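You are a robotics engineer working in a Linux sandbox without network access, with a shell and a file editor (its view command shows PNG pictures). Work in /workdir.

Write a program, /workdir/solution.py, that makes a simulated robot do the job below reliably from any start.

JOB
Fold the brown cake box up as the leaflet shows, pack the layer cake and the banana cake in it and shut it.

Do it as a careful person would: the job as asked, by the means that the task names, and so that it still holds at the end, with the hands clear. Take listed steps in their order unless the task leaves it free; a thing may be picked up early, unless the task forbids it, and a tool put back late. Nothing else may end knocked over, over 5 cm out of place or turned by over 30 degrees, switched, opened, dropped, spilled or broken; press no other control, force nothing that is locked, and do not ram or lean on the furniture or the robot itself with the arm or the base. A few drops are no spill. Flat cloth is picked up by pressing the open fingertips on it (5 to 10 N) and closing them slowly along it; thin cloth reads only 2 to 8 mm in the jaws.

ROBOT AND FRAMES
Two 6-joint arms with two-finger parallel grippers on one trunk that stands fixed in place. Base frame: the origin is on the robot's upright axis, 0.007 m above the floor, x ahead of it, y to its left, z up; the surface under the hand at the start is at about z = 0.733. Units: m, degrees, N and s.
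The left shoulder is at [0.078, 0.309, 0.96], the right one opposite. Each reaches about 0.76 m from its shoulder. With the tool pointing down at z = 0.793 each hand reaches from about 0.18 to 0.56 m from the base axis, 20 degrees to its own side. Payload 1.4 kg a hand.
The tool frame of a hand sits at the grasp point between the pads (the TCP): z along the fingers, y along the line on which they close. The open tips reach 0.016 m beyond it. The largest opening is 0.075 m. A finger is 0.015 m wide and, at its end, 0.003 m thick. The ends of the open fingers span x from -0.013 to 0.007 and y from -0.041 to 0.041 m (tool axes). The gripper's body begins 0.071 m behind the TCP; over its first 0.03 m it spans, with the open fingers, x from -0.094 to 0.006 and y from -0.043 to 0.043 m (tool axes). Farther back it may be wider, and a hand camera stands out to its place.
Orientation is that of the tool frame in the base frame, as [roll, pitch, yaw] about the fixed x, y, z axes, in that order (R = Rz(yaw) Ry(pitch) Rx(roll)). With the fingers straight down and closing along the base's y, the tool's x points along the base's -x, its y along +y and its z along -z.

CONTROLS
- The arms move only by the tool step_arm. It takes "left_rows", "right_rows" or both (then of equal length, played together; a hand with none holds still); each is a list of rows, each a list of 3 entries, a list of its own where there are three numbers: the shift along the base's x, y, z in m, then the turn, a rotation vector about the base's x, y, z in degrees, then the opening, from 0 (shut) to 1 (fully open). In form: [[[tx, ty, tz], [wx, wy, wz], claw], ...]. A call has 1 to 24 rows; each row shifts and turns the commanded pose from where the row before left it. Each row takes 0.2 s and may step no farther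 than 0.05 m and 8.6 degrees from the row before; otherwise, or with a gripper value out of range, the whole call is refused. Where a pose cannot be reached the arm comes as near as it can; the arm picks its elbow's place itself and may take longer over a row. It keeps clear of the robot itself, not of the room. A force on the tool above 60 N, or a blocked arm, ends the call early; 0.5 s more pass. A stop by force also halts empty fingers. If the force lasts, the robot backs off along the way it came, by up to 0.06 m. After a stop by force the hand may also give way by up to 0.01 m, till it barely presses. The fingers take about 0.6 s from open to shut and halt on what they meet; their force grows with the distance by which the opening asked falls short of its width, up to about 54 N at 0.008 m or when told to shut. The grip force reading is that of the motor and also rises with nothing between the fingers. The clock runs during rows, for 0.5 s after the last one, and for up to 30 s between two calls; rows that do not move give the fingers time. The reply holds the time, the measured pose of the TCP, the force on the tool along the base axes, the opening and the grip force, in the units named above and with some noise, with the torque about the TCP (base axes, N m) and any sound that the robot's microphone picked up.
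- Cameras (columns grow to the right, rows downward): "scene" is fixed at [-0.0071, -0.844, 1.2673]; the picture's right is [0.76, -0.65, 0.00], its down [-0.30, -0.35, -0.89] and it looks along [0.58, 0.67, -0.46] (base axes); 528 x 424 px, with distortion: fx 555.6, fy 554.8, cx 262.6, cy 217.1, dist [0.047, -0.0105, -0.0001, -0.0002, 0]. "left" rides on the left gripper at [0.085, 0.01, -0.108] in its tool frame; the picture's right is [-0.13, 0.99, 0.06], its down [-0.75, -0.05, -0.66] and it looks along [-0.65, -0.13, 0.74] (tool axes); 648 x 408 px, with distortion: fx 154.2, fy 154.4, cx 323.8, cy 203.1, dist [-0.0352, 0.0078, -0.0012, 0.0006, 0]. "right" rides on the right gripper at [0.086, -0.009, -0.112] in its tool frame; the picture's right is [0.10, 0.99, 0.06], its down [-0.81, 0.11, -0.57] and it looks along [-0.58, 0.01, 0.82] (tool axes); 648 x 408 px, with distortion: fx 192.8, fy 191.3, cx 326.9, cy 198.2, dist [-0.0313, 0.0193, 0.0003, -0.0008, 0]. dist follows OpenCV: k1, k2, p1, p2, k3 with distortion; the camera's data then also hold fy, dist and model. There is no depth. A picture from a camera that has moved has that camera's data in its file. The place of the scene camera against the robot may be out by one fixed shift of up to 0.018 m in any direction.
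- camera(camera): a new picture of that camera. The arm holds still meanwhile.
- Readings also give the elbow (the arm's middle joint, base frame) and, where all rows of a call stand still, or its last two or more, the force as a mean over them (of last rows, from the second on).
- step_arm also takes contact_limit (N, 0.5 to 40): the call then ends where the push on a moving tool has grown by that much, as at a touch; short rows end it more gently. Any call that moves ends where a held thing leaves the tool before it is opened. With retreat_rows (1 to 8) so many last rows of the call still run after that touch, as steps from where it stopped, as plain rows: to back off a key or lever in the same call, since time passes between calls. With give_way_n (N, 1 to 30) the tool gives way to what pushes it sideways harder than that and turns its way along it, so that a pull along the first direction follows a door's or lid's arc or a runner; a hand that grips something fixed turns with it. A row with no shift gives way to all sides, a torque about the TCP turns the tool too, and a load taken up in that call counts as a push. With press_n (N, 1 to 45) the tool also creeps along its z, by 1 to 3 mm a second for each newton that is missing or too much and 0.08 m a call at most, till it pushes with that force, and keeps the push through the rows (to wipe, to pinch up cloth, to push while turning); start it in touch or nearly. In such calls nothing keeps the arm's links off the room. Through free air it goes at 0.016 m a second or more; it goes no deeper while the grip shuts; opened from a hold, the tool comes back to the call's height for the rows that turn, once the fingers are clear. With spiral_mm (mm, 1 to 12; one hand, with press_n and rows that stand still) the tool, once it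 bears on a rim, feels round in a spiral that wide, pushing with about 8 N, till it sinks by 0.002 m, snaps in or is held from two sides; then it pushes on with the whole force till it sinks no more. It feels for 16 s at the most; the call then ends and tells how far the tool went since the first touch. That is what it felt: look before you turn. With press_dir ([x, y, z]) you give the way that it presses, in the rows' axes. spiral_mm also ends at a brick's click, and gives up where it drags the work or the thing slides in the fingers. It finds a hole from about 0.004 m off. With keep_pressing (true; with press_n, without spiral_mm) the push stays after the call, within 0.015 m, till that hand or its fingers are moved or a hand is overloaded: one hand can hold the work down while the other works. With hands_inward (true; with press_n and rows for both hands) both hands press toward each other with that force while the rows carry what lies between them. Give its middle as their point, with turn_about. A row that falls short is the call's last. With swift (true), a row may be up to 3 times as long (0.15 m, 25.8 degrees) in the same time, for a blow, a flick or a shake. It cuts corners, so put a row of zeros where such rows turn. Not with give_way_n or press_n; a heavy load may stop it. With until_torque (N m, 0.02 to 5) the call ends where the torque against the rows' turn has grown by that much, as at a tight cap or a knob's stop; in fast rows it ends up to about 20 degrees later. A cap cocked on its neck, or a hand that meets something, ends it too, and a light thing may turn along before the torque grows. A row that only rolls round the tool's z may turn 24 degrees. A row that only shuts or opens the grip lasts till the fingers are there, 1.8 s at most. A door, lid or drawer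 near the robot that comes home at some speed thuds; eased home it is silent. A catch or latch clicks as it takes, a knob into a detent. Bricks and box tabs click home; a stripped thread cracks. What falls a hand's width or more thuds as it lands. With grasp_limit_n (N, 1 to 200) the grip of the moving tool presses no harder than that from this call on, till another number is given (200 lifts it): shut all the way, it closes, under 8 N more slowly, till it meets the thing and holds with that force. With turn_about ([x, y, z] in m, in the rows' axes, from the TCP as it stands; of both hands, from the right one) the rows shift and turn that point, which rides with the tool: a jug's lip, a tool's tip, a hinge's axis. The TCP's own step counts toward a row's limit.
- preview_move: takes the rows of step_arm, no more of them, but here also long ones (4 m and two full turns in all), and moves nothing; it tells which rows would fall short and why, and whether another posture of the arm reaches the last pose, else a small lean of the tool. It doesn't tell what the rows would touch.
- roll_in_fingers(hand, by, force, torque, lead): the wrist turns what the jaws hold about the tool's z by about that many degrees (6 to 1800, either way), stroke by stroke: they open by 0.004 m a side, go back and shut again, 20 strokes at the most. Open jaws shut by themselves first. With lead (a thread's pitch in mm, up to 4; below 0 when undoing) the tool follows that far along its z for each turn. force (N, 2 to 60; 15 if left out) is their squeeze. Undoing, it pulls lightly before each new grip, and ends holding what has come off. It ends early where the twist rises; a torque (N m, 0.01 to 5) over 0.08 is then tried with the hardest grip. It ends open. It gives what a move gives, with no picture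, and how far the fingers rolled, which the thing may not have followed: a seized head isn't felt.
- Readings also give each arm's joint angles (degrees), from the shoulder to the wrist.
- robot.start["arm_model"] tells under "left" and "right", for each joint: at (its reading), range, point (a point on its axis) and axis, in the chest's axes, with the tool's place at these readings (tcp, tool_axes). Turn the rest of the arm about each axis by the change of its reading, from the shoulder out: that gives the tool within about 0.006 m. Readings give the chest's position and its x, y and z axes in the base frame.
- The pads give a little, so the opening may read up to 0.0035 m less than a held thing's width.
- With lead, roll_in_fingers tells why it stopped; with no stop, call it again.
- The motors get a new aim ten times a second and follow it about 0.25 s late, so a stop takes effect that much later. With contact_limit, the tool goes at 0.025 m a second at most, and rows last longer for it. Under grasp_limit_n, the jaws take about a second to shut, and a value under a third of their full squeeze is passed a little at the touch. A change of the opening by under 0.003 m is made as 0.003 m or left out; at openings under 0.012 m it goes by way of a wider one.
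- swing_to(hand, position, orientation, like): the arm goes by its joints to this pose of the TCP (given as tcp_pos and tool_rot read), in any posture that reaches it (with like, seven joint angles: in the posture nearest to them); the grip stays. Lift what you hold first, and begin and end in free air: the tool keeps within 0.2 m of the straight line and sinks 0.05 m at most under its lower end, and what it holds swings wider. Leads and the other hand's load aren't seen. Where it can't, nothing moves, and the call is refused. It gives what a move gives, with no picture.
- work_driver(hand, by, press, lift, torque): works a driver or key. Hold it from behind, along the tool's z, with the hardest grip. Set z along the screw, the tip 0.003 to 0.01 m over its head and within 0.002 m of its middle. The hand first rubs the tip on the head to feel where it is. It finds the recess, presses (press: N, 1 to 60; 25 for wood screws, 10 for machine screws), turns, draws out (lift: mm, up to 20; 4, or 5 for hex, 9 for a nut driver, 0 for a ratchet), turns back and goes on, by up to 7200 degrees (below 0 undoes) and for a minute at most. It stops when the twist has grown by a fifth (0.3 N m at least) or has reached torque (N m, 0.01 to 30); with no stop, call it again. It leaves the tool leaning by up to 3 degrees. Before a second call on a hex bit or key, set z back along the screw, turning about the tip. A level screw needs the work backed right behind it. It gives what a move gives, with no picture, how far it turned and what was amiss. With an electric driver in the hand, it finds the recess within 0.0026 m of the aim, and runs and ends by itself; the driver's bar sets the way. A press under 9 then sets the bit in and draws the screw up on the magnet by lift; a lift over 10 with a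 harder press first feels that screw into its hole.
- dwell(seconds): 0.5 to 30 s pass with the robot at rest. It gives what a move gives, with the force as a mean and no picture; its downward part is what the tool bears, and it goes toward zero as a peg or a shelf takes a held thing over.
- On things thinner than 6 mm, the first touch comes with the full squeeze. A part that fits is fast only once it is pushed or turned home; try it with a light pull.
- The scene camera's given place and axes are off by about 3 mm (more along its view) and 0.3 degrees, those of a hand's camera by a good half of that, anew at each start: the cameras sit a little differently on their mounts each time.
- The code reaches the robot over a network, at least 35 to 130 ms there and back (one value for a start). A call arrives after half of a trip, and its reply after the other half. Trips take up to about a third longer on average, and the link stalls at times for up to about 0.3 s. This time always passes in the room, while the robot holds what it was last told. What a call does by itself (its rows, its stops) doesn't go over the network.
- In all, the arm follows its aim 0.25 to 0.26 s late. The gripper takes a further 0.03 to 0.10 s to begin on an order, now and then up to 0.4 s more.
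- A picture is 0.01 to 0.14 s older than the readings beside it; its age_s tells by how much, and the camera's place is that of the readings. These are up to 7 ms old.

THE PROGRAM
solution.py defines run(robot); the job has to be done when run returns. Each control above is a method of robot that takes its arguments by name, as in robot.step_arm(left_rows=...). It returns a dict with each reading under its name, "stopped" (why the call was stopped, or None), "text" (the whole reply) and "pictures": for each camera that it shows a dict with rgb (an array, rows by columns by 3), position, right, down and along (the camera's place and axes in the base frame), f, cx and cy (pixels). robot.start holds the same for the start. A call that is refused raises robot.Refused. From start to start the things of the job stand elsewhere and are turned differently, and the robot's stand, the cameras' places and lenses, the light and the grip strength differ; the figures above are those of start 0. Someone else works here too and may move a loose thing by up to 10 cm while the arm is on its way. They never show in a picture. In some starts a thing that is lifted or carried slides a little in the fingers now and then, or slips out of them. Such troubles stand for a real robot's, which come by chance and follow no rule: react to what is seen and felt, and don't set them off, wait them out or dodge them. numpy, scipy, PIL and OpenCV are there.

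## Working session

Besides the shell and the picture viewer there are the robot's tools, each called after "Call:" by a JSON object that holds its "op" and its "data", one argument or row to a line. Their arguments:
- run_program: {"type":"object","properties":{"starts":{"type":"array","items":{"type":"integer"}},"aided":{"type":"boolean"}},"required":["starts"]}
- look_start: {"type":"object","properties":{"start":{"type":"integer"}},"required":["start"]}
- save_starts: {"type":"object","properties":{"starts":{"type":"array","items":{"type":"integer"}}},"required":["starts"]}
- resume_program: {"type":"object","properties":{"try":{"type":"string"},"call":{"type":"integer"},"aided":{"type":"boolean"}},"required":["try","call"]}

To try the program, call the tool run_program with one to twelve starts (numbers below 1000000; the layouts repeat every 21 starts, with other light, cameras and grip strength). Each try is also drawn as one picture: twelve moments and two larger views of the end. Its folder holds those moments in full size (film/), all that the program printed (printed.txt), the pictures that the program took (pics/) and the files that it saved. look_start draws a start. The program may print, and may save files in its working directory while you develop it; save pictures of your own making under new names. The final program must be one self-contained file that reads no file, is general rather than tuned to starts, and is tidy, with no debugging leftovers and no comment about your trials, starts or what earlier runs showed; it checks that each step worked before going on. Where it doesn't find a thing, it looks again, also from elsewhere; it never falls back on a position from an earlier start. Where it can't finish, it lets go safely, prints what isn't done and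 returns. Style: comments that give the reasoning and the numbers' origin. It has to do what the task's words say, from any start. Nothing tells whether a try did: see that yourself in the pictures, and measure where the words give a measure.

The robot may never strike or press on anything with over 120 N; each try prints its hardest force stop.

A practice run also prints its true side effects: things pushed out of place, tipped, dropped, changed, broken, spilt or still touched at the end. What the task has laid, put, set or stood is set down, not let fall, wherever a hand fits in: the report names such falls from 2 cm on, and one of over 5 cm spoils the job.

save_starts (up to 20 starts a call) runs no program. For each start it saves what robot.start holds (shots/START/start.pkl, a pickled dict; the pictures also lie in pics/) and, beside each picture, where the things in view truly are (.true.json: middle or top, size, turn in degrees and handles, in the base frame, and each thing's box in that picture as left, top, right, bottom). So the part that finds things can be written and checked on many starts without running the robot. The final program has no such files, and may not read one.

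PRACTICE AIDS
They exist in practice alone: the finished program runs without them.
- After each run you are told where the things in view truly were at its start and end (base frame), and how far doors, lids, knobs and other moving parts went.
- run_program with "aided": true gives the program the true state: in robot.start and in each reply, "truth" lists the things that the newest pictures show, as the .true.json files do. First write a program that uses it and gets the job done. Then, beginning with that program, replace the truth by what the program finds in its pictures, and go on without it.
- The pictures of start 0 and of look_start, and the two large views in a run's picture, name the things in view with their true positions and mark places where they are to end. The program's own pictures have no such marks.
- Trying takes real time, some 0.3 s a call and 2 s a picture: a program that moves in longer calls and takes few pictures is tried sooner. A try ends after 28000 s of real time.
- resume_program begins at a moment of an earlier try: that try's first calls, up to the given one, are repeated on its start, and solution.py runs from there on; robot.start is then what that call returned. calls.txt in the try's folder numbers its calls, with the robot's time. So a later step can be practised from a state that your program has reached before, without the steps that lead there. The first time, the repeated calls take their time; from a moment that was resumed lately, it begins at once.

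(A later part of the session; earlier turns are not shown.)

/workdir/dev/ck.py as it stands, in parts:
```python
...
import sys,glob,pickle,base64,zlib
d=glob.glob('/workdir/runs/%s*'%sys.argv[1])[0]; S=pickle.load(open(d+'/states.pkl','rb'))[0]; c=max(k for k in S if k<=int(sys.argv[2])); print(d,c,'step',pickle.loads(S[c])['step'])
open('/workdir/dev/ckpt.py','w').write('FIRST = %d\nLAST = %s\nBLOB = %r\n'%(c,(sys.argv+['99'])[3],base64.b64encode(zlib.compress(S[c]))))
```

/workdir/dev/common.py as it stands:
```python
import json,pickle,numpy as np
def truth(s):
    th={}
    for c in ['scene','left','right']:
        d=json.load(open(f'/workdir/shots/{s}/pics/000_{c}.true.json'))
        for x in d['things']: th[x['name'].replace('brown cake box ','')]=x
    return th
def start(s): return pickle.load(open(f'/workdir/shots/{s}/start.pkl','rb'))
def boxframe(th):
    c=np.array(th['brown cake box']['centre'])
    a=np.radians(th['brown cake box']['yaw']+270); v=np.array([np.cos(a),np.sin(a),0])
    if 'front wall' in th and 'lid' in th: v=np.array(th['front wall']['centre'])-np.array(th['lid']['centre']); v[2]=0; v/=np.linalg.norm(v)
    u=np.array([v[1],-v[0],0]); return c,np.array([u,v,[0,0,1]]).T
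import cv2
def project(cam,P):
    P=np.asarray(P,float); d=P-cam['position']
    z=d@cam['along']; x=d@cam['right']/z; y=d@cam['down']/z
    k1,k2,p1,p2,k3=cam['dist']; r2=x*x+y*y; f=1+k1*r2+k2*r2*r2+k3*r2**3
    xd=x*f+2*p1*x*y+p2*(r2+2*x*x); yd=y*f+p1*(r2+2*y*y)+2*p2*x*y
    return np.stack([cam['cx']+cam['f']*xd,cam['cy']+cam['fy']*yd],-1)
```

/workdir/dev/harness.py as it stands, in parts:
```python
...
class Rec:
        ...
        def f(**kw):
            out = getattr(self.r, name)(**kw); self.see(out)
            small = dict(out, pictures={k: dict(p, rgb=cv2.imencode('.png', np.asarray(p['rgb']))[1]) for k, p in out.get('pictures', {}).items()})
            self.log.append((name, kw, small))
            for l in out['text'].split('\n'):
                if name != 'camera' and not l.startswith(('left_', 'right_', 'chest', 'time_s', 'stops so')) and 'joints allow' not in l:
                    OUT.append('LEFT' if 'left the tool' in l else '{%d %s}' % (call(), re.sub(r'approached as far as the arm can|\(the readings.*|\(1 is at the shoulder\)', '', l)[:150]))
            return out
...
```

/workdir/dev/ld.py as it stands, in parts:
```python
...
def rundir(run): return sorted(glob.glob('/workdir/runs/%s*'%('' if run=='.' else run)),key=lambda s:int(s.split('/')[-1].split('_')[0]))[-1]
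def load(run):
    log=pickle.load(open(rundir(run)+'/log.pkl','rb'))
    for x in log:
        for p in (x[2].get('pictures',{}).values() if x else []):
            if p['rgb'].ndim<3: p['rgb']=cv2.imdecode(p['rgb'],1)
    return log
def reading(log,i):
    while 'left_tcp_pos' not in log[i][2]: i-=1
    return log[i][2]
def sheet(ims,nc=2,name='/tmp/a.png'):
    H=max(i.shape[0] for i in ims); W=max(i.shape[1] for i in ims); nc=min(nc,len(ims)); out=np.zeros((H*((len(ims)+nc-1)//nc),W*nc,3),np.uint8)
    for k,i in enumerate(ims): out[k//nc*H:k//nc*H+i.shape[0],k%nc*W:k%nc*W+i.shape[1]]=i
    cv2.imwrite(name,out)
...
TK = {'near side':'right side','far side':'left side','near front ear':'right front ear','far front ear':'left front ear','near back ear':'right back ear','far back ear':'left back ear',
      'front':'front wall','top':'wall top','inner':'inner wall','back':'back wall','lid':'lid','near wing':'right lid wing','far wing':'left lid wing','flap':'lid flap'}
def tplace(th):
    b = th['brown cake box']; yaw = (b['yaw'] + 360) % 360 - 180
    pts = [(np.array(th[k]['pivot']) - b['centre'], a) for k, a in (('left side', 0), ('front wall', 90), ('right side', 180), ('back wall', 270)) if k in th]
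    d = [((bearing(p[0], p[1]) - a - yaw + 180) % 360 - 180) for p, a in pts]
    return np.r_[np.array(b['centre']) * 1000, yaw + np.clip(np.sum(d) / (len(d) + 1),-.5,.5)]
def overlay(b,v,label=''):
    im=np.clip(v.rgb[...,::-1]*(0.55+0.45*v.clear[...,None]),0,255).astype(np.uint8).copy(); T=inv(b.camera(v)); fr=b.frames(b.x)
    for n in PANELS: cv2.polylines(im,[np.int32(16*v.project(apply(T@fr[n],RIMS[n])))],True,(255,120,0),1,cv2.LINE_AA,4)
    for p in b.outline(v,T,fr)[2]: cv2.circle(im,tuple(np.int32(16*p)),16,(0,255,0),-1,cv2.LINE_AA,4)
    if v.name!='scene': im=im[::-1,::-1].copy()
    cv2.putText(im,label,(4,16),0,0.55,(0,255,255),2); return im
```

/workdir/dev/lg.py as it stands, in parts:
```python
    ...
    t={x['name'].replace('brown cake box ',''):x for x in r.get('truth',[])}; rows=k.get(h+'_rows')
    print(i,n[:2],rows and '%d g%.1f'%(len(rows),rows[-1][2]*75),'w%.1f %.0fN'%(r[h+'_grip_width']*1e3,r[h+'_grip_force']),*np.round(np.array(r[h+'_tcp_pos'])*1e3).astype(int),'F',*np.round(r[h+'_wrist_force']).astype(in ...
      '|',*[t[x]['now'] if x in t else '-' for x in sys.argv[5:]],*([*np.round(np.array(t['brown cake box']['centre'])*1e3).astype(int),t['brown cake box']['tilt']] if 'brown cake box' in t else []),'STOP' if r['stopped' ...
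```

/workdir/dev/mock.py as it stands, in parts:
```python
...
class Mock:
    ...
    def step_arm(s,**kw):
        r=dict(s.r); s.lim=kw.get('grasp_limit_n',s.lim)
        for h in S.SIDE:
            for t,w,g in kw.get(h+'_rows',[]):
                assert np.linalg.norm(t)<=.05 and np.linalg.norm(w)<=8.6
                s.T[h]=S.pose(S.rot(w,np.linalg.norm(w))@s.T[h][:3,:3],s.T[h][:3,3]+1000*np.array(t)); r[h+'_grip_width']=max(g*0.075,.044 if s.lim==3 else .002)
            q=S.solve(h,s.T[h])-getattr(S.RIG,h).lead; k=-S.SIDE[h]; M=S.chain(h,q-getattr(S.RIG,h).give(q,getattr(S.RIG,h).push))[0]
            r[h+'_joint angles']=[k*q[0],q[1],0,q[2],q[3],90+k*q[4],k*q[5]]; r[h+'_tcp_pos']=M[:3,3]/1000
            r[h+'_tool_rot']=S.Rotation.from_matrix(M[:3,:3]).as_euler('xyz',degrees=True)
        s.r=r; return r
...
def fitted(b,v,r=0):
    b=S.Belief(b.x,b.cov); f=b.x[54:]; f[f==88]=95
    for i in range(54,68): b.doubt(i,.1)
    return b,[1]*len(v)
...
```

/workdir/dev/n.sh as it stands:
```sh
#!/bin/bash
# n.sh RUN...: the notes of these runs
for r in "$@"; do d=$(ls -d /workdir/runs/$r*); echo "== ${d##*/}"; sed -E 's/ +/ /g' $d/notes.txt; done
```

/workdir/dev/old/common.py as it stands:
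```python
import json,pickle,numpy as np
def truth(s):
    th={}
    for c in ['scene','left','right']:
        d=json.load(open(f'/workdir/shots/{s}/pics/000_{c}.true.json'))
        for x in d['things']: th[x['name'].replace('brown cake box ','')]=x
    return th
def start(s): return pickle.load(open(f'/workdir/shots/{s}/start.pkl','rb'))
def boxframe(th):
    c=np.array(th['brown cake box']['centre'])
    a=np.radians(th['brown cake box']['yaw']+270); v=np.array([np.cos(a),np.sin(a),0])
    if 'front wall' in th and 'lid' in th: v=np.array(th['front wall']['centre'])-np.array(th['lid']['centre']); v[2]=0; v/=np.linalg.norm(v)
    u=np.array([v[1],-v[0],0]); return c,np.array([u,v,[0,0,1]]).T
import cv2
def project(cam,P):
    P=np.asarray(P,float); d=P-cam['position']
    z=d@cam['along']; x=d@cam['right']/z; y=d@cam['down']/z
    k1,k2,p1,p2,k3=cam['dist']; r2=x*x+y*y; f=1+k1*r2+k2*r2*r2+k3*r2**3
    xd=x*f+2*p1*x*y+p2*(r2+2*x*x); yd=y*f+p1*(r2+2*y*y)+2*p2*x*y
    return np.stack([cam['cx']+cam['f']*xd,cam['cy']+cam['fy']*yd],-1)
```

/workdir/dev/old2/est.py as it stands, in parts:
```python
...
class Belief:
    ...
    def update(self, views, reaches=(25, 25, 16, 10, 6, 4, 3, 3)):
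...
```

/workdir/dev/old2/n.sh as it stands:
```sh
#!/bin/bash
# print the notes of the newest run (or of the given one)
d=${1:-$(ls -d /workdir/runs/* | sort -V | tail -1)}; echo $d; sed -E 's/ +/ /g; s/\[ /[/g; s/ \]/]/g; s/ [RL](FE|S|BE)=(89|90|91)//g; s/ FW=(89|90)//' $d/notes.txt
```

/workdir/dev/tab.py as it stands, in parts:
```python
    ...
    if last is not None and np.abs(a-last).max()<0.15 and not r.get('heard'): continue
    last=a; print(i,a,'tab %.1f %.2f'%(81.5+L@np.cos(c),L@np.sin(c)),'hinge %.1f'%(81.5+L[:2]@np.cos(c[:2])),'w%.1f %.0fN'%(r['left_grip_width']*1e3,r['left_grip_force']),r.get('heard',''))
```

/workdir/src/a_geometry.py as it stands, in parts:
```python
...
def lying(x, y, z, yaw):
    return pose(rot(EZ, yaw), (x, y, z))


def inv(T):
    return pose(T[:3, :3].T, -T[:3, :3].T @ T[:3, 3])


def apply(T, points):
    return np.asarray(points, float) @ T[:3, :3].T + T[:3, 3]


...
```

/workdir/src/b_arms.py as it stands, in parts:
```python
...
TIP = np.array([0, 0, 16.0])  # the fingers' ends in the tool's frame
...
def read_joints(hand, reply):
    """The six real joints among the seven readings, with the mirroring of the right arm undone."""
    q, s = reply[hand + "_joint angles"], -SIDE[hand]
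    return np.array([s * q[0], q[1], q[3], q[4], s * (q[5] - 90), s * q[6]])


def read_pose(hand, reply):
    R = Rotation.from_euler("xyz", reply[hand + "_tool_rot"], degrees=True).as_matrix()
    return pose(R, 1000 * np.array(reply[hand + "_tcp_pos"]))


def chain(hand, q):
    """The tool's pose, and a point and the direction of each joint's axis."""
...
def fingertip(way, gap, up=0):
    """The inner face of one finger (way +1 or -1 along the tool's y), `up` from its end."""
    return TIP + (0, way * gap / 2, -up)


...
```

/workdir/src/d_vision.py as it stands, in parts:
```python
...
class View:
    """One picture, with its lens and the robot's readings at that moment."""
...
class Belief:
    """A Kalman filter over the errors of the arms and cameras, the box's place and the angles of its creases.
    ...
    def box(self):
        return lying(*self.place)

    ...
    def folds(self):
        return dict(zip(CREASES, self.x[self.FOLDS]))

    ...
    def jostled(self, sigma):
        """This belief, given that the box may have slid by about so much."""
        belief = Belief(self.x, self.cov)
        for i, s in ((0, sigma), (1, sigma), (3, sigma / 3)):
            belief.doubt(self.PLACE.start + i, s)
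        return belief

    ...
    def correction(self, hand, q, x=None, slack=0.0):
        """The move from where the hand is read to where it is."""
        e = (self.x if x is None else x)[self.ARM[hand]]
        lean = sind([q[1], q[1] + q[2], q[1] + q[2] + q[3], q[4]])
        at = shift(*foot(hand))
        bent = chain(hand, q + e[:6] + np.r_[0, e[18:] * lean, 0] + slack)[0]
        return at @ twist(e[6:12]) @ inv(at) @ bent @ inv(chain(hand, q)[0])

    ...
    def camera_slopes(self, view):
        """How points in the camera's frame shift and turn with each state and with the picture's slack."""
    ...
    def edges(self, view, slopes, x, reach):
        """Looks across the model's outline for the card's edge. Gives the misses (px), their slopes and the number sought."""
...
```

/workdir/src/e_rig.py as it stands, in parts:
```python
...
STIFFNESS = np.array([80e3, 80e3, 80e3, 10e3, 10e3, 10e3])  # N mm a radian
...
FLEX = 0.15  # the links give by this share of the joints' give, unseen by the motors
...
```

Call:
{"op": "run_program", "data": {
  "starts": [5,0,7],
  "aided": true
}}

```text
start 5: the program ran to its end; ended at 1133 s after 751 calls; force stops 0; side effects: none; picture: runs/044_start5/film.png
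truly, at the start (base frame, m): brown cake box middle [0.488, -0.129, 0.746], turned 174.0 degrees; layer cake middle [0.45, 0.303, 0.759], turned 161.0 degrees; brown cake box inside top [0.487, -0.131, 0.747], turned 174.0 degrees; banana cake middle [0.654, 0.12, 0.759], turned 58.0 degrees; brown cake box right side middle [0.37, -0.117, 0.746], turned to 0.0 degrees (shut 90.0, open 0.0); brown cake box right back ear middle [0.36, -0.225, 0.746], turned to 0.0 degrees (shut 90.0, open 0.0); brown cake box right front ear middle [0.381, -0.01, 0.746], turned to -0.0 degrees (shut 90.0, open 0.0); brown cake box right lid wing middle [0.36, -0.332, 0.746], turned to 0.0 degrees (shut 90.0, open 0.0); brown cake box back wall middle [0.477, -0.237, 0.746], turned to -0.0 degrees (shut 90.0, open 0.0); brown cake box front wall middle [0.498, -0.021, 0.746], turned to -0.0 degrees (shut 90.0, open 0.0); brown cake box lid middle [0.467, -0.339, 0.746], turned to 0.0 degrees (shut 90.0, open 0.0); brown cake box wall top middle [0.501, 0.008, 0.746], turned to -0.0 degrees (shut 90.0, open 0.0); brown cake box inner wall middle [0.504, 0.038, 0.746], turned to -0.0 degrees (shut 90.0, open 0.0); brown cake box left side middle [0.605, -0.141, 0.746], turned to 0.0 degrees (shut 90.0, open 0.0); brown cake box left back ear middle [0.594, -0.248, 0.746], turned to 0.0 degrees (shut 90.0, open 0.0); brown cake box lid flap middle [0.457, -0.437, 0.746], turned to 0.0 degrees (shut 90.0, open 0.0)
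truly, at the end (base frame, m): brown cake box middle [0.471, -0.001, 0.746], turned 179.0 degrees; banana cake middle [0.482, 0.022, 0.762], turned -1.0 degrees; brown cake box lid flap middle [0.467, -0.219, 0.912], turned to 65.8 degrees (shut 90.0, open 0.0); brown cake box right lid wing middle [0.383, -0.161, 0.853], turned to 96.4 degrees (shut 90.0, open 0.0); brown cake box lid middle [0.468, -0.175, 0.836], turned to 5.8 degrees (shut 90.0, open 0.0); brown cake box wall top middle [0.473, 0.078, 0.799], turned to 80.2 degrees (shut 90.0, open 0.0); brown cake box inner wall middle [0.473, 0.074, 0.774], turned to 98.9 degrees (shut 90.0, open 0.0); brown cake box right side middle [0.379, 0.001, 0.772], turned to 89.1 degrees (shut 90.0, open 0.0); brown cake box back wall middle [0.469, -0.103, 0.763], turned to 41.0 degrees (shut 90.0, open 0.0); brown cake box right back ear middle [0.407, -0.078, 0.773], turned to 90.0 degrees (shut 90.0, open 0.0)
truly, parts that move: brown cake box right side turns from 90 (shut) to 0 (open) degrees: 0 at the start, 0 to 145.3 on the way, 89.1 at the end; brown cake box right back ear turns from 90 (shut) to 0 (open) degrees: 0 at the start, -24.9 to 153.4 on the way, 90 at the end; brown cake box right front ear turns from 90 (shut) to 0 (open) degrees: -0 at the start, -24.9 to 148.2 on the way, 89.6 at the end; brown cake box right lid wing turns from 90 (shut) to 0 (open) degrees: 0 at the start, 0 to 160.9 on the way, 96.4 at the end; brown cake box back wall turns from 90 (shut) to 0 (open) degrees: -0 at the start, -1.1 to 41 on the way, 41 at the end; brown cake box front wall turns from 90 (shut) to 0 (open) degrees: -0 at the start, -2.5 to 90.5 on the way, 89.5 at the end; brown cake box lid turns from 90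 (shut) to 0 (open) degrees: 0 at the start, -1 to 18.2 on the way, 5.8 at the end; brown cake box wall top turns from 90 (shut) to 0 (open) degrees: -0 at the start, -0.1 to 98.2 on the way, 80.2 at the end
Stopped, because the banana cake does not get into the box. Not done: pack the banana cake, shut the box

start 0: the program ran to its end; ended at 612 s after 364 calls; force stops 0; side effects: none; picture: runs/044_start0/film.png
truly, at the start (base frame, m): brown cake box middle [0.466, -0.208, 0.734], turned -168.0 degrees; layer cake middle [0.714, 0.145, 0.75], turned 99.0 degrees; brown cake box inside top [0.466, -0.21, 0.736], turned -168.0 degrees; banana cake middle [0.474, 0.204, 0.75], turned 91.0 degrees; brown cake box right side middle [0.35, -0.232, 0.734], turned to 0.0 degrees (shut 90.0, open 0.0); brown cake box right front ear middle [0.329, -0.127, 0.734], turned to -0.0 degrees (shut 90.0, open 0.0); brown cake box right back ear middle [0.372, -0.338, 0.734], turned to 0.0 degrees (shut 90.0, open 0.0); brown cake box front wall middle [0.444, -0.102, 0.734], turned to -0.0 degrees (shut 90.0, open 0.0); brown cake box wall top middle [0.438, -0.073, 0.734], turned to -0.0 degrees (shut 90.0, open 0.0); brown cake box back wall middle [0.488, -0.315, 0.734], turned to -0.0 degrees (shut 90.0, open 0.0); brown cake box inner wall middle [0.432, -0.044, 0.734], turned to -0.0 degrees (shut 90.0, open 0.0); brown cake box right lid wing middle [0.404, -0.44, 0.734], turned to 0.0 degrees (shut 90.0, open 0.0); brown cake box left side middle [0.582, -0.185, 0.734], turned to 0.0 degrees (shut 90.0, open 0.0); brown cake box lid middle [0.509, -0.415, 0.734], turned to 0.0 degrees (shut 90.0, open 0.0); brown cake box left front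 ear middle [0.56, -0.079, 0.734], turned to -0.0 degrees (shut 90.0, open 0.0); brown cake box left back ear middle [0.603, -0.29, 0.734], turned to 0.0 degrees (shut 90.0, open 0.0)
truly, at the end (base frame, m): brown cake box middle [0.472, -0.159, 0.734], turned 176.0 degrees; layer cake middle [0.602, 0.123, 0.75], turned 151.0 degrees; brown cake box inside top [0.472, -0.161, 0.736], turned 176.0 degrees; banana cake middle [0.605, 0.238, 0.75], turned -7.0 degrees; brown cake box right lid wing middle [0.35, -0.366, 0.734], turned to 0.1 degrees (shut 90.0, open 0.0); brown cake box right back ear middle [0.369, -0.26, 0.761], turned to -1.3 degrees (shut 90.0, open 0.0); brown cake box lid flap middle [0.451, -0.468, 0.734], turned to 0.0 degrees (shut 90.0, open 0.0); brown cake box lid middle [0.458, -0.37, 0.734], turned to 0.0 degrees (shut 90.0, open 0.0); brown cake box back wall middle [0.465, -0.267, 0.734], turned to -0.0 degrees (shut 90.0, open 0.0); brown cake box left lid wing middle [0.564, -0.381, 0.734], turned to 0.2 degrees (shut 90.0, open 0.0); brown cake box right side middle [0.377, -0.153, 0.761], turned to 82.1 degrees (shut 90.0, open 0.0); brown cake box left back ear middle [0.582, -0.275, 0.735], turned to 0.2 degrees (shut 90.0, open 0.0); brown cake box right front ear middle [0.384, -0.045, 0.761], turned to -1.3 degrees (shut 90.0, open 0.0); brown cake box left side middle [0.59, -0.168, 0.735], turned to 0.2 degrees (shut 90.0, open 0.0); brown cake box inner wall middle [0.484, 0.008, 0.734], turned to 0.0 degrees (shut 90.0, open 0.0); brown cake box front wall middle [0.48, -0.051, 0.734], turned to 0.0 degrees (shut 90.0, open 0.0)
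truly, parts that move: brown cake box right side turns from 90 (shut) to 0 (open) degrees: 0 at the start, 0 to 138.3 on the way, 82.1 at the end; brown cake box right front ear turns from 90 (shut) to 0 (open) degrees: -0 at the start, -7.6 to -0 on the way, -1.3 at the end; brown cake box right back ear turns from 90 (shut) to 0 (open) degrees: 0 at the start, -7.5 to 0 on the way, -1.3 at the end; brown cake box front wall turns from 90 (shut) to 0 (open) degrees: -0 at the start, -0 to 0.1 on the way, 0 at the end; brown cake box wall top turns from 90 (shut) to 0 (open) degrees: -0 at the start, -0 to -0 on the way, -0 at the end; brown cake box back wall turns from 90 (shut) to 0 (open) degrees: -0 at the start, -0.1 to 0.2 on the way, -0 at the end; brown cake box inner wall turns from 90 (shut) to 0 (open) degrees: -0 at the start, -0 to -0 on the way, 0 at the end; brown cake box right lid wing turns from 90 (shut) to 0 (open) degrees: 0 at the start, 0 to 0.1 on the way, 0.1 at the end
Stopped, because the near side does not stay up. Not done: fold up the sides, fold in the ears, roll and lock the front wall, fold the wings and the flap, raise the back wall and the lid, pack the layer cake, pack the banana cake, shut the box

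start 7: the program ran to its end; ended at 654 s after 400 calls; force stops 0; side effects: none; picture: runs/044_start7/film.png
truly, at the start (base frame, m): brown cake box middle [0.389, -0.125, 0.747], turned 179.0 degrees; layer cake middle [0.504, 0.298, 0.761], turned 3.0 degrees; brown cake box inside top [0.389, -0.127, 0.749], turned 179.0 degrees; banana cake middle [0.524, 0.162, 0.761], turned 166.0 degrees; brown cake box right side middle [0.271, -0.123, 0.747], turned to -0.0 degrees (shut 90.0, open 0.0); brown cake box right front ear middle [0.274, -0.015, 0.747], turned to -0.0 degrees (shut 90.0, open 0.0); brown cake box right back ear middle [0.269, -0.23, 0.747], turned to 0.0 degrees (shut 90.0, open 0.0); brown cake box front wall middle [0.392, -0.017, 0.747], turned to -0.0 degrees (shut 90.0, open 0.0); brown cake box wall top middle [0.392, 0.013, 0.747], turned to -0.0 degrees (shut 90.0, open 0.0); brown cake box inner wall middle [0.393, 0.042, 0.747], turned to -0.0 degrees (shut 90.0, open 0.0); brown cake box back wall middle [0.387, -0.234, 0.747], turned to -0.0 degrees (shut 90.0, open 0.0); brown cake box right lid wing middle [0.277, -0.337, 0.747], turned to 0.0 degrees (shut 90.0, open 0.0); brown cake box left side middle [0.507, -0.128, 0.747], turned to 0.0 degrees (shut 90.0, open 0.0); brown cake box left front ear middle [0.51, -0.021, 0.747], turned to -0.0 degrees (shut 90.0, open 0.0); brown cake box lid middle [0.384, -0.337, 0.747], turned to 0.0 degrees (shut 90.0, open 0.0); brown cake box left back ear middle [0.505, -0.236, 0.747], turned to 0.0 degrees (shut 90.0, open 0.0)
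truly, at the end (base frame, m): brown cake box middle [0.421, -0.018, 0.748], turned 180.0 degrees; layer cake middle [0.603, 0.234, 0.761], turned -7.0 degrees; brown cake box inside top [0.421, -0.02, 0.749], turned 180.0 degrees; banana cake middle [0.601, 0.129, 0.761], turned 162.0 degrees; brown cake box lid flap middle [0.419, -0.328, 0.748], turned to 0.0 degrees (shut 90.0, open 0.0); brown cake box right lid wing middle [0.312, -0.232, 0.748], turned to 0.1 degrees (shut 90.0, open 0.0); brown cake box lid middle [0.419, -0.229, 0.747], turned to 0.0 degrees (shut 90.0, open 0.0); brown cake box wall top middle [0.421, 0.096, 0.792], turned to 57.6 degrees (shut 90.0, open 0.0); brown cake box inner wall middle [0.421, 0.071, 0.804], turned to 51.2 degrees (shut 90.0, open 0.0); brown cake box front wall middle [0.421, 0.081, 0.768], turned to 50.3 degrees (shut 90.0, open 0.0); brown cake box right front ear middle [0.359, 0.062, 0.774], turned to 87.7 degrees (shut 90.0, open 0.0); brown cake box left lid wing middle [0.527, -0.233, 0.748], turned to 0.1 degrees (shut 90.0, open 0.0); brown cake box left front ear middle [0.483, 0.061, 0.774], turned to 87.7 degrees (shut 90.0, open 0.0); brown cake box back wall middle [0.42, -0.126, 0.748], turned to -0.0 degrees (shut 90.0, open 0.0); brown cake box right back ear middle [0.358, -0.096, 0.774], turned to 90.2 degrees (shut 90.0, open 0.0); brown cake box right side middle [0.329, -0.018, 0.774], turned to 89.9 degrees (shut 90.0, open 0.0)
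truly, parts that move: brown cake box right side turns from 90 (shut) to 0 (open) degrees: -0 at the start, -0 to 150.5 on the way, 89.9 at the end; brown cake box right front ear turns from 90 (shut) to 0 (open) degrees: -0 at the start, -36 to 148.9 on the way, 87.7 at the end; brown cake box right back ear turns from 90 (shut) to 0 (open) degrees: 0 at the start, -36.3 to 153.5 on the way, 90.2 at the end; brown cake box front wall turns from 90 (shut) to 0 (open) degrees: -0 at the start, -2 to 90.5 on the way, 50.3 at the end; brown cake box wall top turns from 90 (shut) to 0 (open) degrees: -0 at the start, -0.1 to 98.2 on the way, 57.6 at the end; brown cake box inner wall turns from 90 (shut) to 0 (open) degrees: -0 at the start, -0 to 88.5 on the way, 51.2 at the end; brown cake box back wall turns from 90 (shut) to 0 (open) degrees: -0 at the start, -0.4 to 6.8 on the way, -0 at the end; brown cake box right lid wing turns from 90 (shut) to 0 (open) degrees: 0 at the start, 0 to 0.1 on the way, 0.1 at the end
Stopped, because the left hand was stopped. Not done: roll and lock the front wall, fold the wings and the flap, raise the back wall and the lid, pack the layer cake, pack the banana cake, shut the box
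```

```bash
cd /workdir; dev/n.sh 044_start5 | cut -c1-1500 | sed -n '3p;16,$p'; dev/n.sh 044_start0 | cut -c1-700| sed -n '3,$p'; dev/n.sh 044_start7 | sed -n '3p;11,$p'
```

```text
[82] <40 ban q92 3,-1,0> carry_cake: ban606,129,759,0 {58 left hand out of reach, : row 1 (row 1: the arm can't take that pose from this posture; short by 0.003 m and 4.0 degrees)} <65 lay q93 0,-1,0> carry_cake: lay607,234,759,0 #1 done
[383] <313 90,87 0,-2,0> hold: (fs=92 ffe=95 TO=20 IN=16) stroke: ffe=87 TO=5 IN=3 <331 89,77 0,0,0 TO~8> (ffe=101 TO=25 IN=20) stroke: ffe=87 TO=8 IN=6 <345 90,79 0,0,0 TO~13> swing_up: fs=89 nfe=92 ffe=90 FR=90 TO=59 IN=19 LEFT LEFT (TO=71 IN=109) {378 heard: click, click} roll_in: TO=80 IN=99 #4 done
[451] <388 89,90 3,-1,0> stroke: fw=17 <404 86,90 3,1,0> stroke: fw=25 <417 84,91 2,1,0> LEFT (fw=117) stand_up: fw=66 <435 87,90 -1,1,0> (fw=157) press_over: fw=93 <451 94,90 1,1,0> 
[461] <461 70,89 3,3,-1> box469,-3,746,0
[531] <464 100,88 -2,0,-1> stroke: nw=16 <478 98,83 2,-1,-1> stroke: nw=27 <492 98,83 1,-2,0 nw~30> (nw=113) stand_up: nw=64 <505 97,91 -1,0,0> (nw=152) press_over: nw=90 <518 96,99 -2,-1,0> (nw=161) press_over: nw=96 <531 97,95 -1,-1,0> 
[591] <534 96,88 0,-3,0> stroke: <548 93,88 -2,-2,0> stroke: FL=17 <562 95,86 0,1,0> stroke: FL=29 <573 87,87 -1,1,0> LEFT LEFT (FL=117) stand_up: FL=66 <591 76,87 0,-2,-1> 
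[591] #5 done
[625] hold_front: (LI=15 FL=103) lift_by_flap: LI=-1 FL=66 <605 63,75 0,-1,-1 BA~7> push_lid: BA=8 LI=18 () stand_back_wall: <625 71,94 7,-2,-1 BA~41> LI=6 #6 done
[654] <628 71,93 9,-2,-1> <628 lay q0 -88,-373,-34> <635 lay q90 9,-2,2> LIMIT(carry_cake/travel J3 3) carry_cake: BA=41 lay474,-38,762,0 <654 74,95 8,0,-1> <654 lay q85 8,-3,0> #7 done
[741] <657 73,96 10,-1,-1> <657 ban q13 -80,-242,8> <665 ban q93 4,-2,0> carry_cake: ban482,22,762,0 <680 70,93 9,0,-1> <680 ban q-29 11,3,-6> <687 ban q17 202,431,-1> UPSET( carry_cake@687) <692 72,94 9,-1,-1> <692 ban q-1 -32,28,4> <699 ban q20 198,431,-8> UPSET( carry_cake@699) <704 67,95 9,0,-1> <704 ban q-36 -29,21,12> <711 ban q21 198,430,-8> UPSET( carry_cake@711) <716 71,94 10,-1,-1> <716 ban q10 -30,30,4> <724 ban q19 198,430,-8> UPSET( carry_cake@724) <729 70,95 9,0,-1> <729 ban q12 -31,31,0> <739 ban q22 202,433,-3> UPSET( carry_cake@739) FAILED the banana cake does not get into the box 
[751] LIMIT(rest/travel J3 38) END cpu 27
[91] <40 lay q66 13,-4,-2> LIMIT(put_aside/carry_cake J3 4) LIMIT(carry_cake/travel J3 3) carry_cake: lay602,123,750,0 <68 ban q93 -1,-4,0> carry_cake: ban605,238,750,0 #1 done
[150] <94 84,84 -1,3,0> stroke: <108 82,85 -1,2,0> stroke: ns=16 <121 86,84 -1,3,0 ns~13> stroke: ns=24 <133 79,78 -1,3,0> LEFT (ns=117) stand_up: ns=66 <150 96,80 0,1,1> 
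[161] <161 95,71 -1,1,0> box453,-167,734,0
[354] <164 96,72 -1,0,1> (ns=138 nfe=-8 nbe=-8) press_over: ns=82 nfe=-0 nbe=-0 <178 96,91 0,1,1> (ns=136 nfe=-4 nbe=-4) LEFT press_over: ns=82 nfe=-1 nbe=-1 box460,-166,734,-1 <196 97,93 -2,0,0> (ns=136 nfe=-4 nbe=-4) press_over: ns=82 nfe=-1 nbe=-1 <213 96,92 -2,1,0> LEFT (ns=93) press_over: ns=82 box471,-165,734,-3 <230 96,91 -2,1,1> (ns=136) press_over: ns=82 <246 89,92 -1,1,1> (ns=136) press_over: ns=82 <262 93,93 0,1,1> (ns=136) press_over: ns=82 <278 96,94 0,1,1> (ns=136 nfe=-4 nbe=-4 box464,-162,734,-2) press_over: ns=82 <293 95,95 0,1,0> (ns=136) press_over: ns=82 nfe=-1 nbe=-1 <309 97,93 0,1,0> (ns=136 nfe=-4 nbe=-4) press_over: ns=82 nfe=-1 nbe=-1 <325 94,95 -1,1,0> LEFT (ns=94) p
[364] END cpu 15
[78] <40 ban q93 -1,-1,0> carry_cake: ban601,129,761,0 <59 lay q95 1,0,0> carry_cake: lay603,234,761,0 #1 done
[256] <247 92,91 0,-1,0 nbe~2> (nbe=154) nbe=90
[275] <275 89,91 0,-1,0> box420,-22,748,0
[290] hold: <281 89,95 0,-2,0> (ffe=148) ffe=88
[303] <294 89,94 -1,-1,0> (nfe=149) nfe=88
[303] #3 done
[390] <308 97,91 -1,-1,0> hold: (ffe=99 TO=18 IN=18) stroke: ffe=88 TO=5 IN=4 <327 92,91 0,-1,0 TO~9> (ffe=95 TO=23 IN=21) stroke: ffe=88 TO=7 IN=7 <340 96,92 0,-1,0 TO~14> swing_up: ffe=90 FR=90 TO=58 IN=21 LEFT LEFT LEFT (TO=80 IN=86) roll_in: FR=87 IN=68 LEFT {390 stopped in row 6 (left hand): the arm was blocked (arm near the other arm); the commanded pose is now the measured one} UPSET(the left hand was stopped play@390) FAILED the left hand was stopped FR=50 TO=58 IN=51
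[400] {392 left hand out of reach, : row 1 (row 1: the arm would meet the other arm; short by 0.016 m and 0.0 degrees)} UPSET(the left hand fell short play@392) LIMIT(rest/travel J4 5) END cpu 15
```

```bash
cd /workdir/dev && cat > tr.py <<'E'
"""tr.py RUN hand a b key...: the fingertips in the box's frame (by the calibration and the true box), with forces"""
from ld import *
run,h,a,b=sys.argv[1:5]; L=load(run); S,K=pickle.load(open(rundir(run)+'/states.pkl','rb')); a,b=int(a),int(b)
c=min(k for k in S if k>=a) if max(S)>=a else max(S); st=pickle.loads(S[c]); B=Belief(st['x'],st['cov']); look=max([k for k in K if k<=c]+[min(S)])
th={}; ref=None
for i,x in enumerate(L[:b]):
    if not x: continue
    n,k,r=x; th.update({x['name'].replace('brown cake box ',''):x for x in r.get('truth',[])})
    if i==min(look,a) and th: ref=tplace(th)
    if i<a or h+'_grip_width' not in r: continue
    d=tplace(th)-ref if th else np.zeros(4); q=read_joints(h,r); F=np.array(r[h+'_wrist_force']); T,pts,ax=chain(h,q)
    give=np.degrees(np.cross(ax,apply(T,TIP)-pts)@-F/STIFFNESS); box=lying(*(B.place+d*[1,1,0,1]))
    T=inv(box)@B.correction(h,q,slack=-FLEX*give)@read_pose(h,r); w=r[h+'_grip_width']*1e3; rows=k.get(h+'_rows'); f=lambda v:','.join('%d'%x for x in np.round(v))
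    print(i,'%d g%.0f'%(len(rows),rows[-1][2]*75) if rows else n[:2],'w%.0f %.0fN'%(w,r[h+'_grip_force']),f(apply(T,fingertip(1,w))),f(apply(T,fingertip(-1,w))),'F',f(-F@box[:3,:3]),'|',*['%.0f'%th[TK[x]]['now'] for x in sys.argv[5:] if th],'d'+f(d) if abs(d).max()>1.5 else '','STOP' if r['stopped'] else '')
E
python3 tr.py 044_start0 right 166 176 "near side" "near back ear"; python3 tr.py 044_start0 right 233 243 "near side"; python3 tr.py 044_start7 right 139 151 "near side"; python3 tr.py 044_start7 left 356 390 front top inner
```

```text
166 3 g75 w74 0N -123,0,7 -49,0,7 F 0,0,-1 | 66 0  
167 1 g75 w74 0N -123,0,8 -48,0,7 F 0,1,0 | 66 0  
168 10 g75 w74 0N -121,2,6 -47,3,6 F -1,-1,-21 | 66 0  
169 4 g47 w47 0N -97,2,7 -50,2,6 F 1,-1,-20 | 80 0 d-2,0,0,0 
170 7 g28 w28 3N -76,3,19 -49,3,8 F -4,-1,-18 | 134 -0 d-2,0,0,0 
171 7 g25 w26 6N -80,2,19 -56,2,11 F -3,0,-34 | 138 -6 d-2,0,0,0 
172 dw w26 6N -82,2,19 -57,2,10 F -2,0,-33 | 138 -8 d-2,0,0,0 
173 15 g60 w60 0N -111,5,8 -51,5,7 F 0,-3,-20 | 82 -0 d-2,0,0,0 
174 9 g60 w60 0N -114,-3,4 -53,-3,3 F 3,1,0 | 82 -0 d-2,0,0,0 
175 3 g60 w60 0N -107,0,77 -46,0,76 F 0,0,2 | 82 -0 d-2,0,0,0 
233 1 g75 w74 0N -121,0,7 -47,0,8 F -2,0,-1 | 82  
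234 1 g75 w74 0N -123,-2,7 -49,-1,7 F 0,1,-1 | 82  
235 1 g75 w74 0N -121,1,6 -47,1,7 F -1,-1,1 | 82  
236 10 g75 w74 0N -123,1,7 -49,1,7 F 0,0,-21 | 82  
237 4 g47 w47 0N -97,1,7 -50,1,6 F 2,0,-21 | 82 d-2,1,0,0 
238 7 g25 w26 3N -74,5,17 -49,5,8 F -5,-4,-18 | 136 d-2,1,0,0 
239 7 g23 w24 7N -82,2,12 -58,1,7 F -4,0,-35 | 136 d-2,1,0,0 
240 dw w24 7N -85,0,12 -61,0,6 F -2,1,-34 | 136 d-2,1,0,0 
241 16 g60 w59 0N -121,5,10 -61,3,7 F 2,-4,-23 | 82 d-2,1,0,0 
242 9 g60 w60 0N -102,3,7 -42,3,8 F -4,-3,1 | 82 d-2,1,0,0 
139 1 g75 w74 0N -128,-2,7 -54,-2,5 F 4,2,0 | 63  
140 1 g75 w74 0N -124,0,7 -49,0,6 F 1,0,1 | 63  
141 10 g75 w74 0N -123,2,5 -49,1,5 F 0,-2,-19 | 63  
142 4 g47 w47 0N -100,0,5 -53,0,4 F 3,0,-20 | 82 d-2,0,-1,0 
143 7 g28 w28 4N -75,3,20 -49,3,9 F -5,-2,-20 | 137 d-2,0,-1,0 
144 7 g25 w27 5N -77,2,21 -52,1,13 F -4,0,-34 | 143 d-2,0,-1,0 
145 dw w26 5N -78,0,19 -53,0,10 F -2,1,-33 | 150 d-2,0,-1,0 
146 15 g60 w60 0N -104,4,5 -45,4,5 F -2,-1,-18 | 89 d-2,0,-1,0 
147 9 g60 w60 0N -107,0,3 -47,0,3 F 1,1,1 | 89 d-2,0,0,0 
148 3 g60 w60 0N -99,6,75 -40,6,77 F -5,-3,3 | 89 d-2,0,0,0 
149 3 g75 w75 0N -58,38,104 17,37,101 F 9,4,1 | 89 d-2,0,0,0 
356 1 g75 w75 0N 2,113,24 2,50,64 F 0,-5,-4 | 90 58 21  
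357 st w74 0N 3,113,25 3,50,64 F -1,-5,-4 | 90 59 20  
358 3 g50 w50 0N -4,82,29 -4,44,60 F 4,-6,-4 | 90 68 18  
359 4 g46 w45 0N 0,83,29 0,43,51 F -1,-6,-4 | 90 82 19  
360 5 g42 w43 1N 3,82,29 3,41,41 F -4,-4,-2 | 90 96 18  
361 5 g39 w37 1N 0,83,29 1,46,30 F -3,-6,-4 | 90 98 32  
362 2 g36 w36 2N 0,82,30 0,46,31 F 0,0,0 | 90 98 35 d1,2,1,0 STOP
363 st w36 3N -1,81,30 -1,45,31 F 0,0,-1 | 90 97 35  
364 1 g36 w36 2N 6,78,33 7,42,34 F -6,-4,-13 | 90 98 35  
365 1 g31 w31 5N 1,81,31 1,50,31 F -2,0,0 | 90 98 41 d2,4,1,-1 STOP
366 st w31 6N -1,83,29 -1,52,29 F -1,-2,2 | 90 97 41 d2,3,1,-1 
367 2 g31 w31 5N 1,81,31 2,50,31 F -3,-6,-13 | 90 98 41 d2,3,0,-1 
368 2 g31 w31 5N -2,83,30 -2,52,30 F -1,-9,-15 | 90 98 42 d2,3,0,-1 
369 1 g27 w27 3N -3,82,20 -3,55,20 F -1,0,0 | 90 98 57 d2,5,1,-1 STOP
370 st w27 4N -5,82,18 -5,56,19 F 0,-1,2 | 90 97 57 d2,4,1,-1 
371 2 g27 w27 6N 0,81,18 0,54,19 F -5,-7,-17 | 90 98 58 d2,3,0,-1 
372 1 g0 w20 43N -3,82,16 -2,63,17 F -4,-9,-15 | 90 83 81 d2,3,0,-1 
373 dw w19 38N -2,82,16 -1,63,17 F -5,-9,-15 | 90 80 86 d2,3,0,-1 
374 10 g0 w19 19N -2,78,15 -1,59,16 F -4,-2,-36 | 90 80 87 d2,3,0,-1 
375 dw w18 18N -1,77,14 -1,59,15 F -5,-1,-35 | 89 80 87 d2,3,0,-1 
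376 14 g0 w18 18N -15,89,13 -15,71,13 F 6,-7,-4 | 89 79 88 d2,3,0,-1 
377 1 g40 w40 0N -12,88,13 -12,48,14 F 3,-2,-1 | 87 78 68 d2,3,0,-1 
378 3 g40 w42 9N -6,84,35 -6,42,36 F -2,1,13 | 85 63 76 d2,4,10,-1 
379 1 g0 w0 35N -5,71,110 -5,71,110 F 1,0,0 | 52 58 51 d0,3,1,0 STOP
380 st w0 35N -3,71,110 -3,71,110 F -1,0,0 | 52 58 51 d0,3,0,0 
381 1 g0 w0 34N 3,67,78 3,67,78 F -6,4,-1 | 52 58 51 d0,3,0,0 
382 1 g0 w0 35N -5,69,63 -5,69,63 F -1,2,-1 | 51 60 53 d0,3,0,0 
383 1 g0 w0 35N -16,79,60 -16,79,60 F 8,-5,0 | 50 62 54 d0,3,0,0 
384 1 g0 w0 35N -17,79,60 -17,79,60 F 8,-6,-1 | 50 62 54 d0,3,0,0 
385 1 g0 w0 35N -11,74,59 -11,74,59 F 5,-3,0 | 50 63 55 d0,3,0,0 
386 9 g0 w0 35N -4,68,61 -4,68,61 F 1,0,-21 | 50 61 60 d0,3,0,0 
387 dw w0 35N -3,67,60 -3,67,60 F 0,1,-20 | 50 61 60 d0,3,0,0 
388 8 g0 w0 34N -5,71,58 -5,71,58 F 1,0,-1 | 50 61 60 d0,3,0,0 
389 1 g0 w0 34N -8,74,72 -8,74,72 F 4,-2,2 | 50 58 51 d0,3,0,0 
```

```bash
cd /workdir/dev && cat > ov.py <<'E'
"""ov.py RUN:CALL[s] ...: refits a look and draws it"""
from ld import *
ims=[]; cache={}
for a in sys.argv[1:]:
    run,c=a.split(':'); both=c.endswith('s'); c=int(c.rstrip('s'))
    if run not in cache: cache[run]=load(run),pickle.load(open(rundir(run)+'/states.pkl','rb'))[1]
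    L,K=cache[run]; vs=[]
    for i in (c-1,c):
        n=list(L[i][2]['pictures'])[0]; vs.append(View(n,L[i][2]['pictures'][n],reading(L,i)))
    b,sh=Belief(*K[c]).jostled(10).fitted(vs); print(c,np.round(sh,2)*100,b.place,*[round(a) for k,a in b.folds.items()])
    ims+=[overlay(b,v,str(c)) for v in vs[:1+both]]
sheet(ims)
E
python3 ov.py 044_start5:625s 044_start5:680 044_start5:605
```

```text
625 [71. 94.] [468.4   0.9 749.5  -1.5] 89 81 98 41 6 66 86 88 90 98 90 90 87 95
680 [70. 93.] [470.1   2.5 749.5  -1.3] 89 81 98 40 7 66 86 88 90 98 90 90 86 95
605 [63. 75.] [461.4   2.  749.5  -1. ] 89 81 98 7 0 66 86 89 90 98 90 90 88 95
```

View /tmp/a.png

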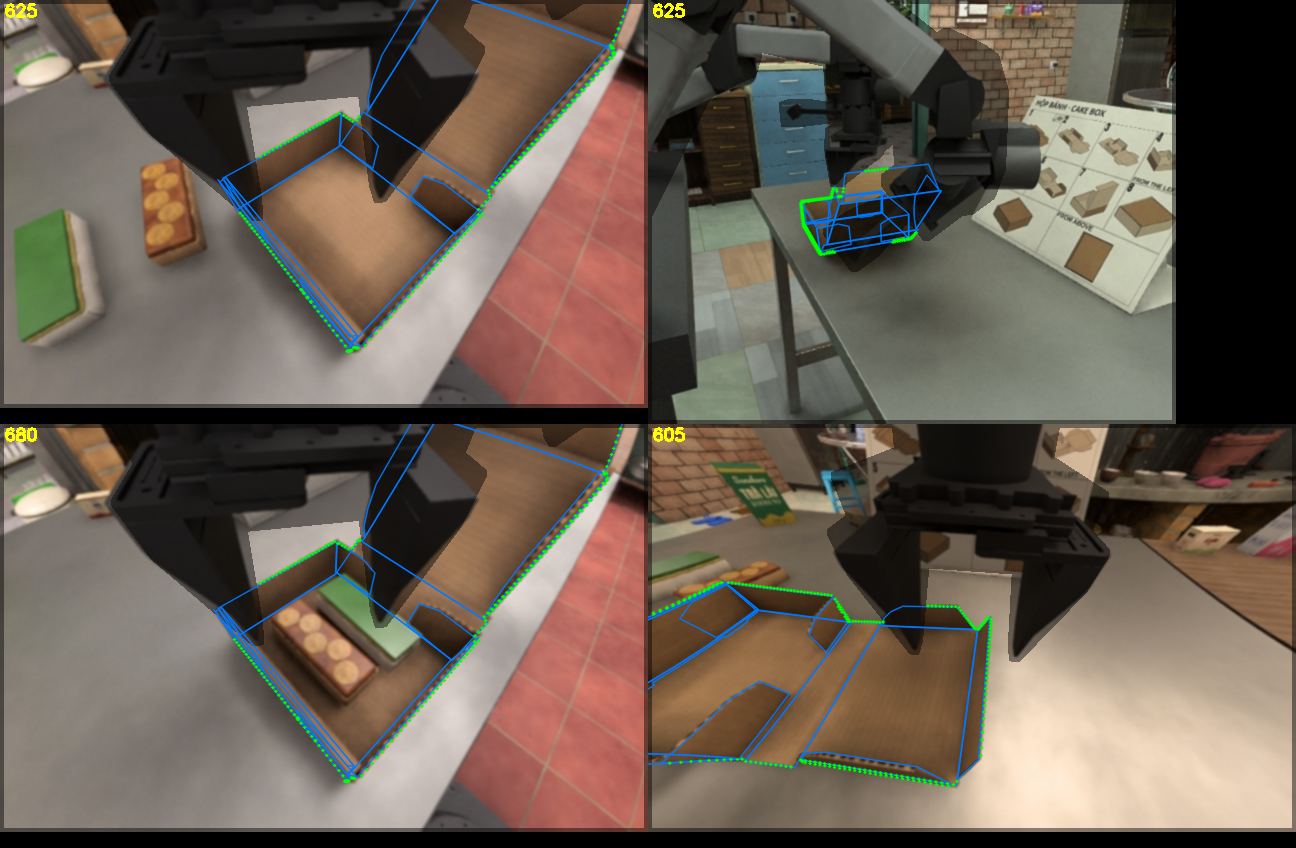

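```bash
cd /workdir/dev && cat > ov2.py <<'E'
"""ov2.py RUN:CALL[:x0,y0,x1,y1] ...: hits and misses of a look"""
from ld import *
ims=[]; cache={}
for a in sys.argv[1:]:
    run,c,*crop=a.split(':'); k=c.endswith('s'); c=int(c.rstrip('s'))
    if run not in cache: cache[run]=load(run),pickle.load(open(rundir(run)+'/states.pkl','rb'))[1]
    L,K=cache[run]; vs=[]
    for i in (c-1,c):
        n=list(L[i][2]['pictures'])[0]; vs.append(View(n,L[i][2]['pictures'][n],reading(L,i)))
    b,sh=Belief(*K[c]).jostled(10).fitted(vs); v=vs[k]; print(c,np.round(sh,2)*100,b.place,*[round(a) for k,a in b.folds.items()])
    loc={}
    def tr(fr,ev,arg):
        if fr.f_code.co_name=='edges' and ev=='return': loc.update(fr.f_locals)
    sys.setprofile(tr); b.edges(v,b.camera_slopes(v),b.x,3); sys.setprofile(None)
    px=loc['px']; x0,y0=np.maximum(px.min(0)-12,0).astype(int); x1,y1=(px.max(0)+12).astype(int)
    im=v.lens['rgb'][y0:y1,x0:x1,::-1]; s=min(680/im.shape[1],480/im.shape[0]); im=cv2.resize(im,None,fx=s,fy=s,interpolation=cv2.INTER_CUBIC)
    for p,m,f in zip(px,loc['miss'],loc['found']): cv2.circle(im,tuple(np.int32(16*((p-(x0,y0)+.5)*s-.5))),16,(0,0,255) if not f else (0,255,0) if abs(m)<1.5 else (255,255,0) if m<0 else (255,0,255),-1,cv2.LINE_AA,4)
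    ims.append(im if k else im[::-1,::-1])
sheet(ims)
E
python3 ov2.py 044_start5:625 044_start5:605 044_start5:461 044_start0:133
```

```text
625 [71. 94.] [468.4   0.9 749.5  -1.5] 89 81 98 41 6 66 86 88 90 98 90 90 87 95
605 [63. 75.] [461.4   2.  749.5  -1. ] 89 81 98 7 0 66 86 89 90 98 90 90 88 95
461 [70. 89.] [462.1   3.5 749.5  -0.2] 90 82 98 0 0 0 86 89 90 0 90 90 89 95
133 [79. 78.] [ 458.  -209.3  737.    11.9] 0 0 0 0 0 0 26 -2 -2 0 0 0 0 0
```

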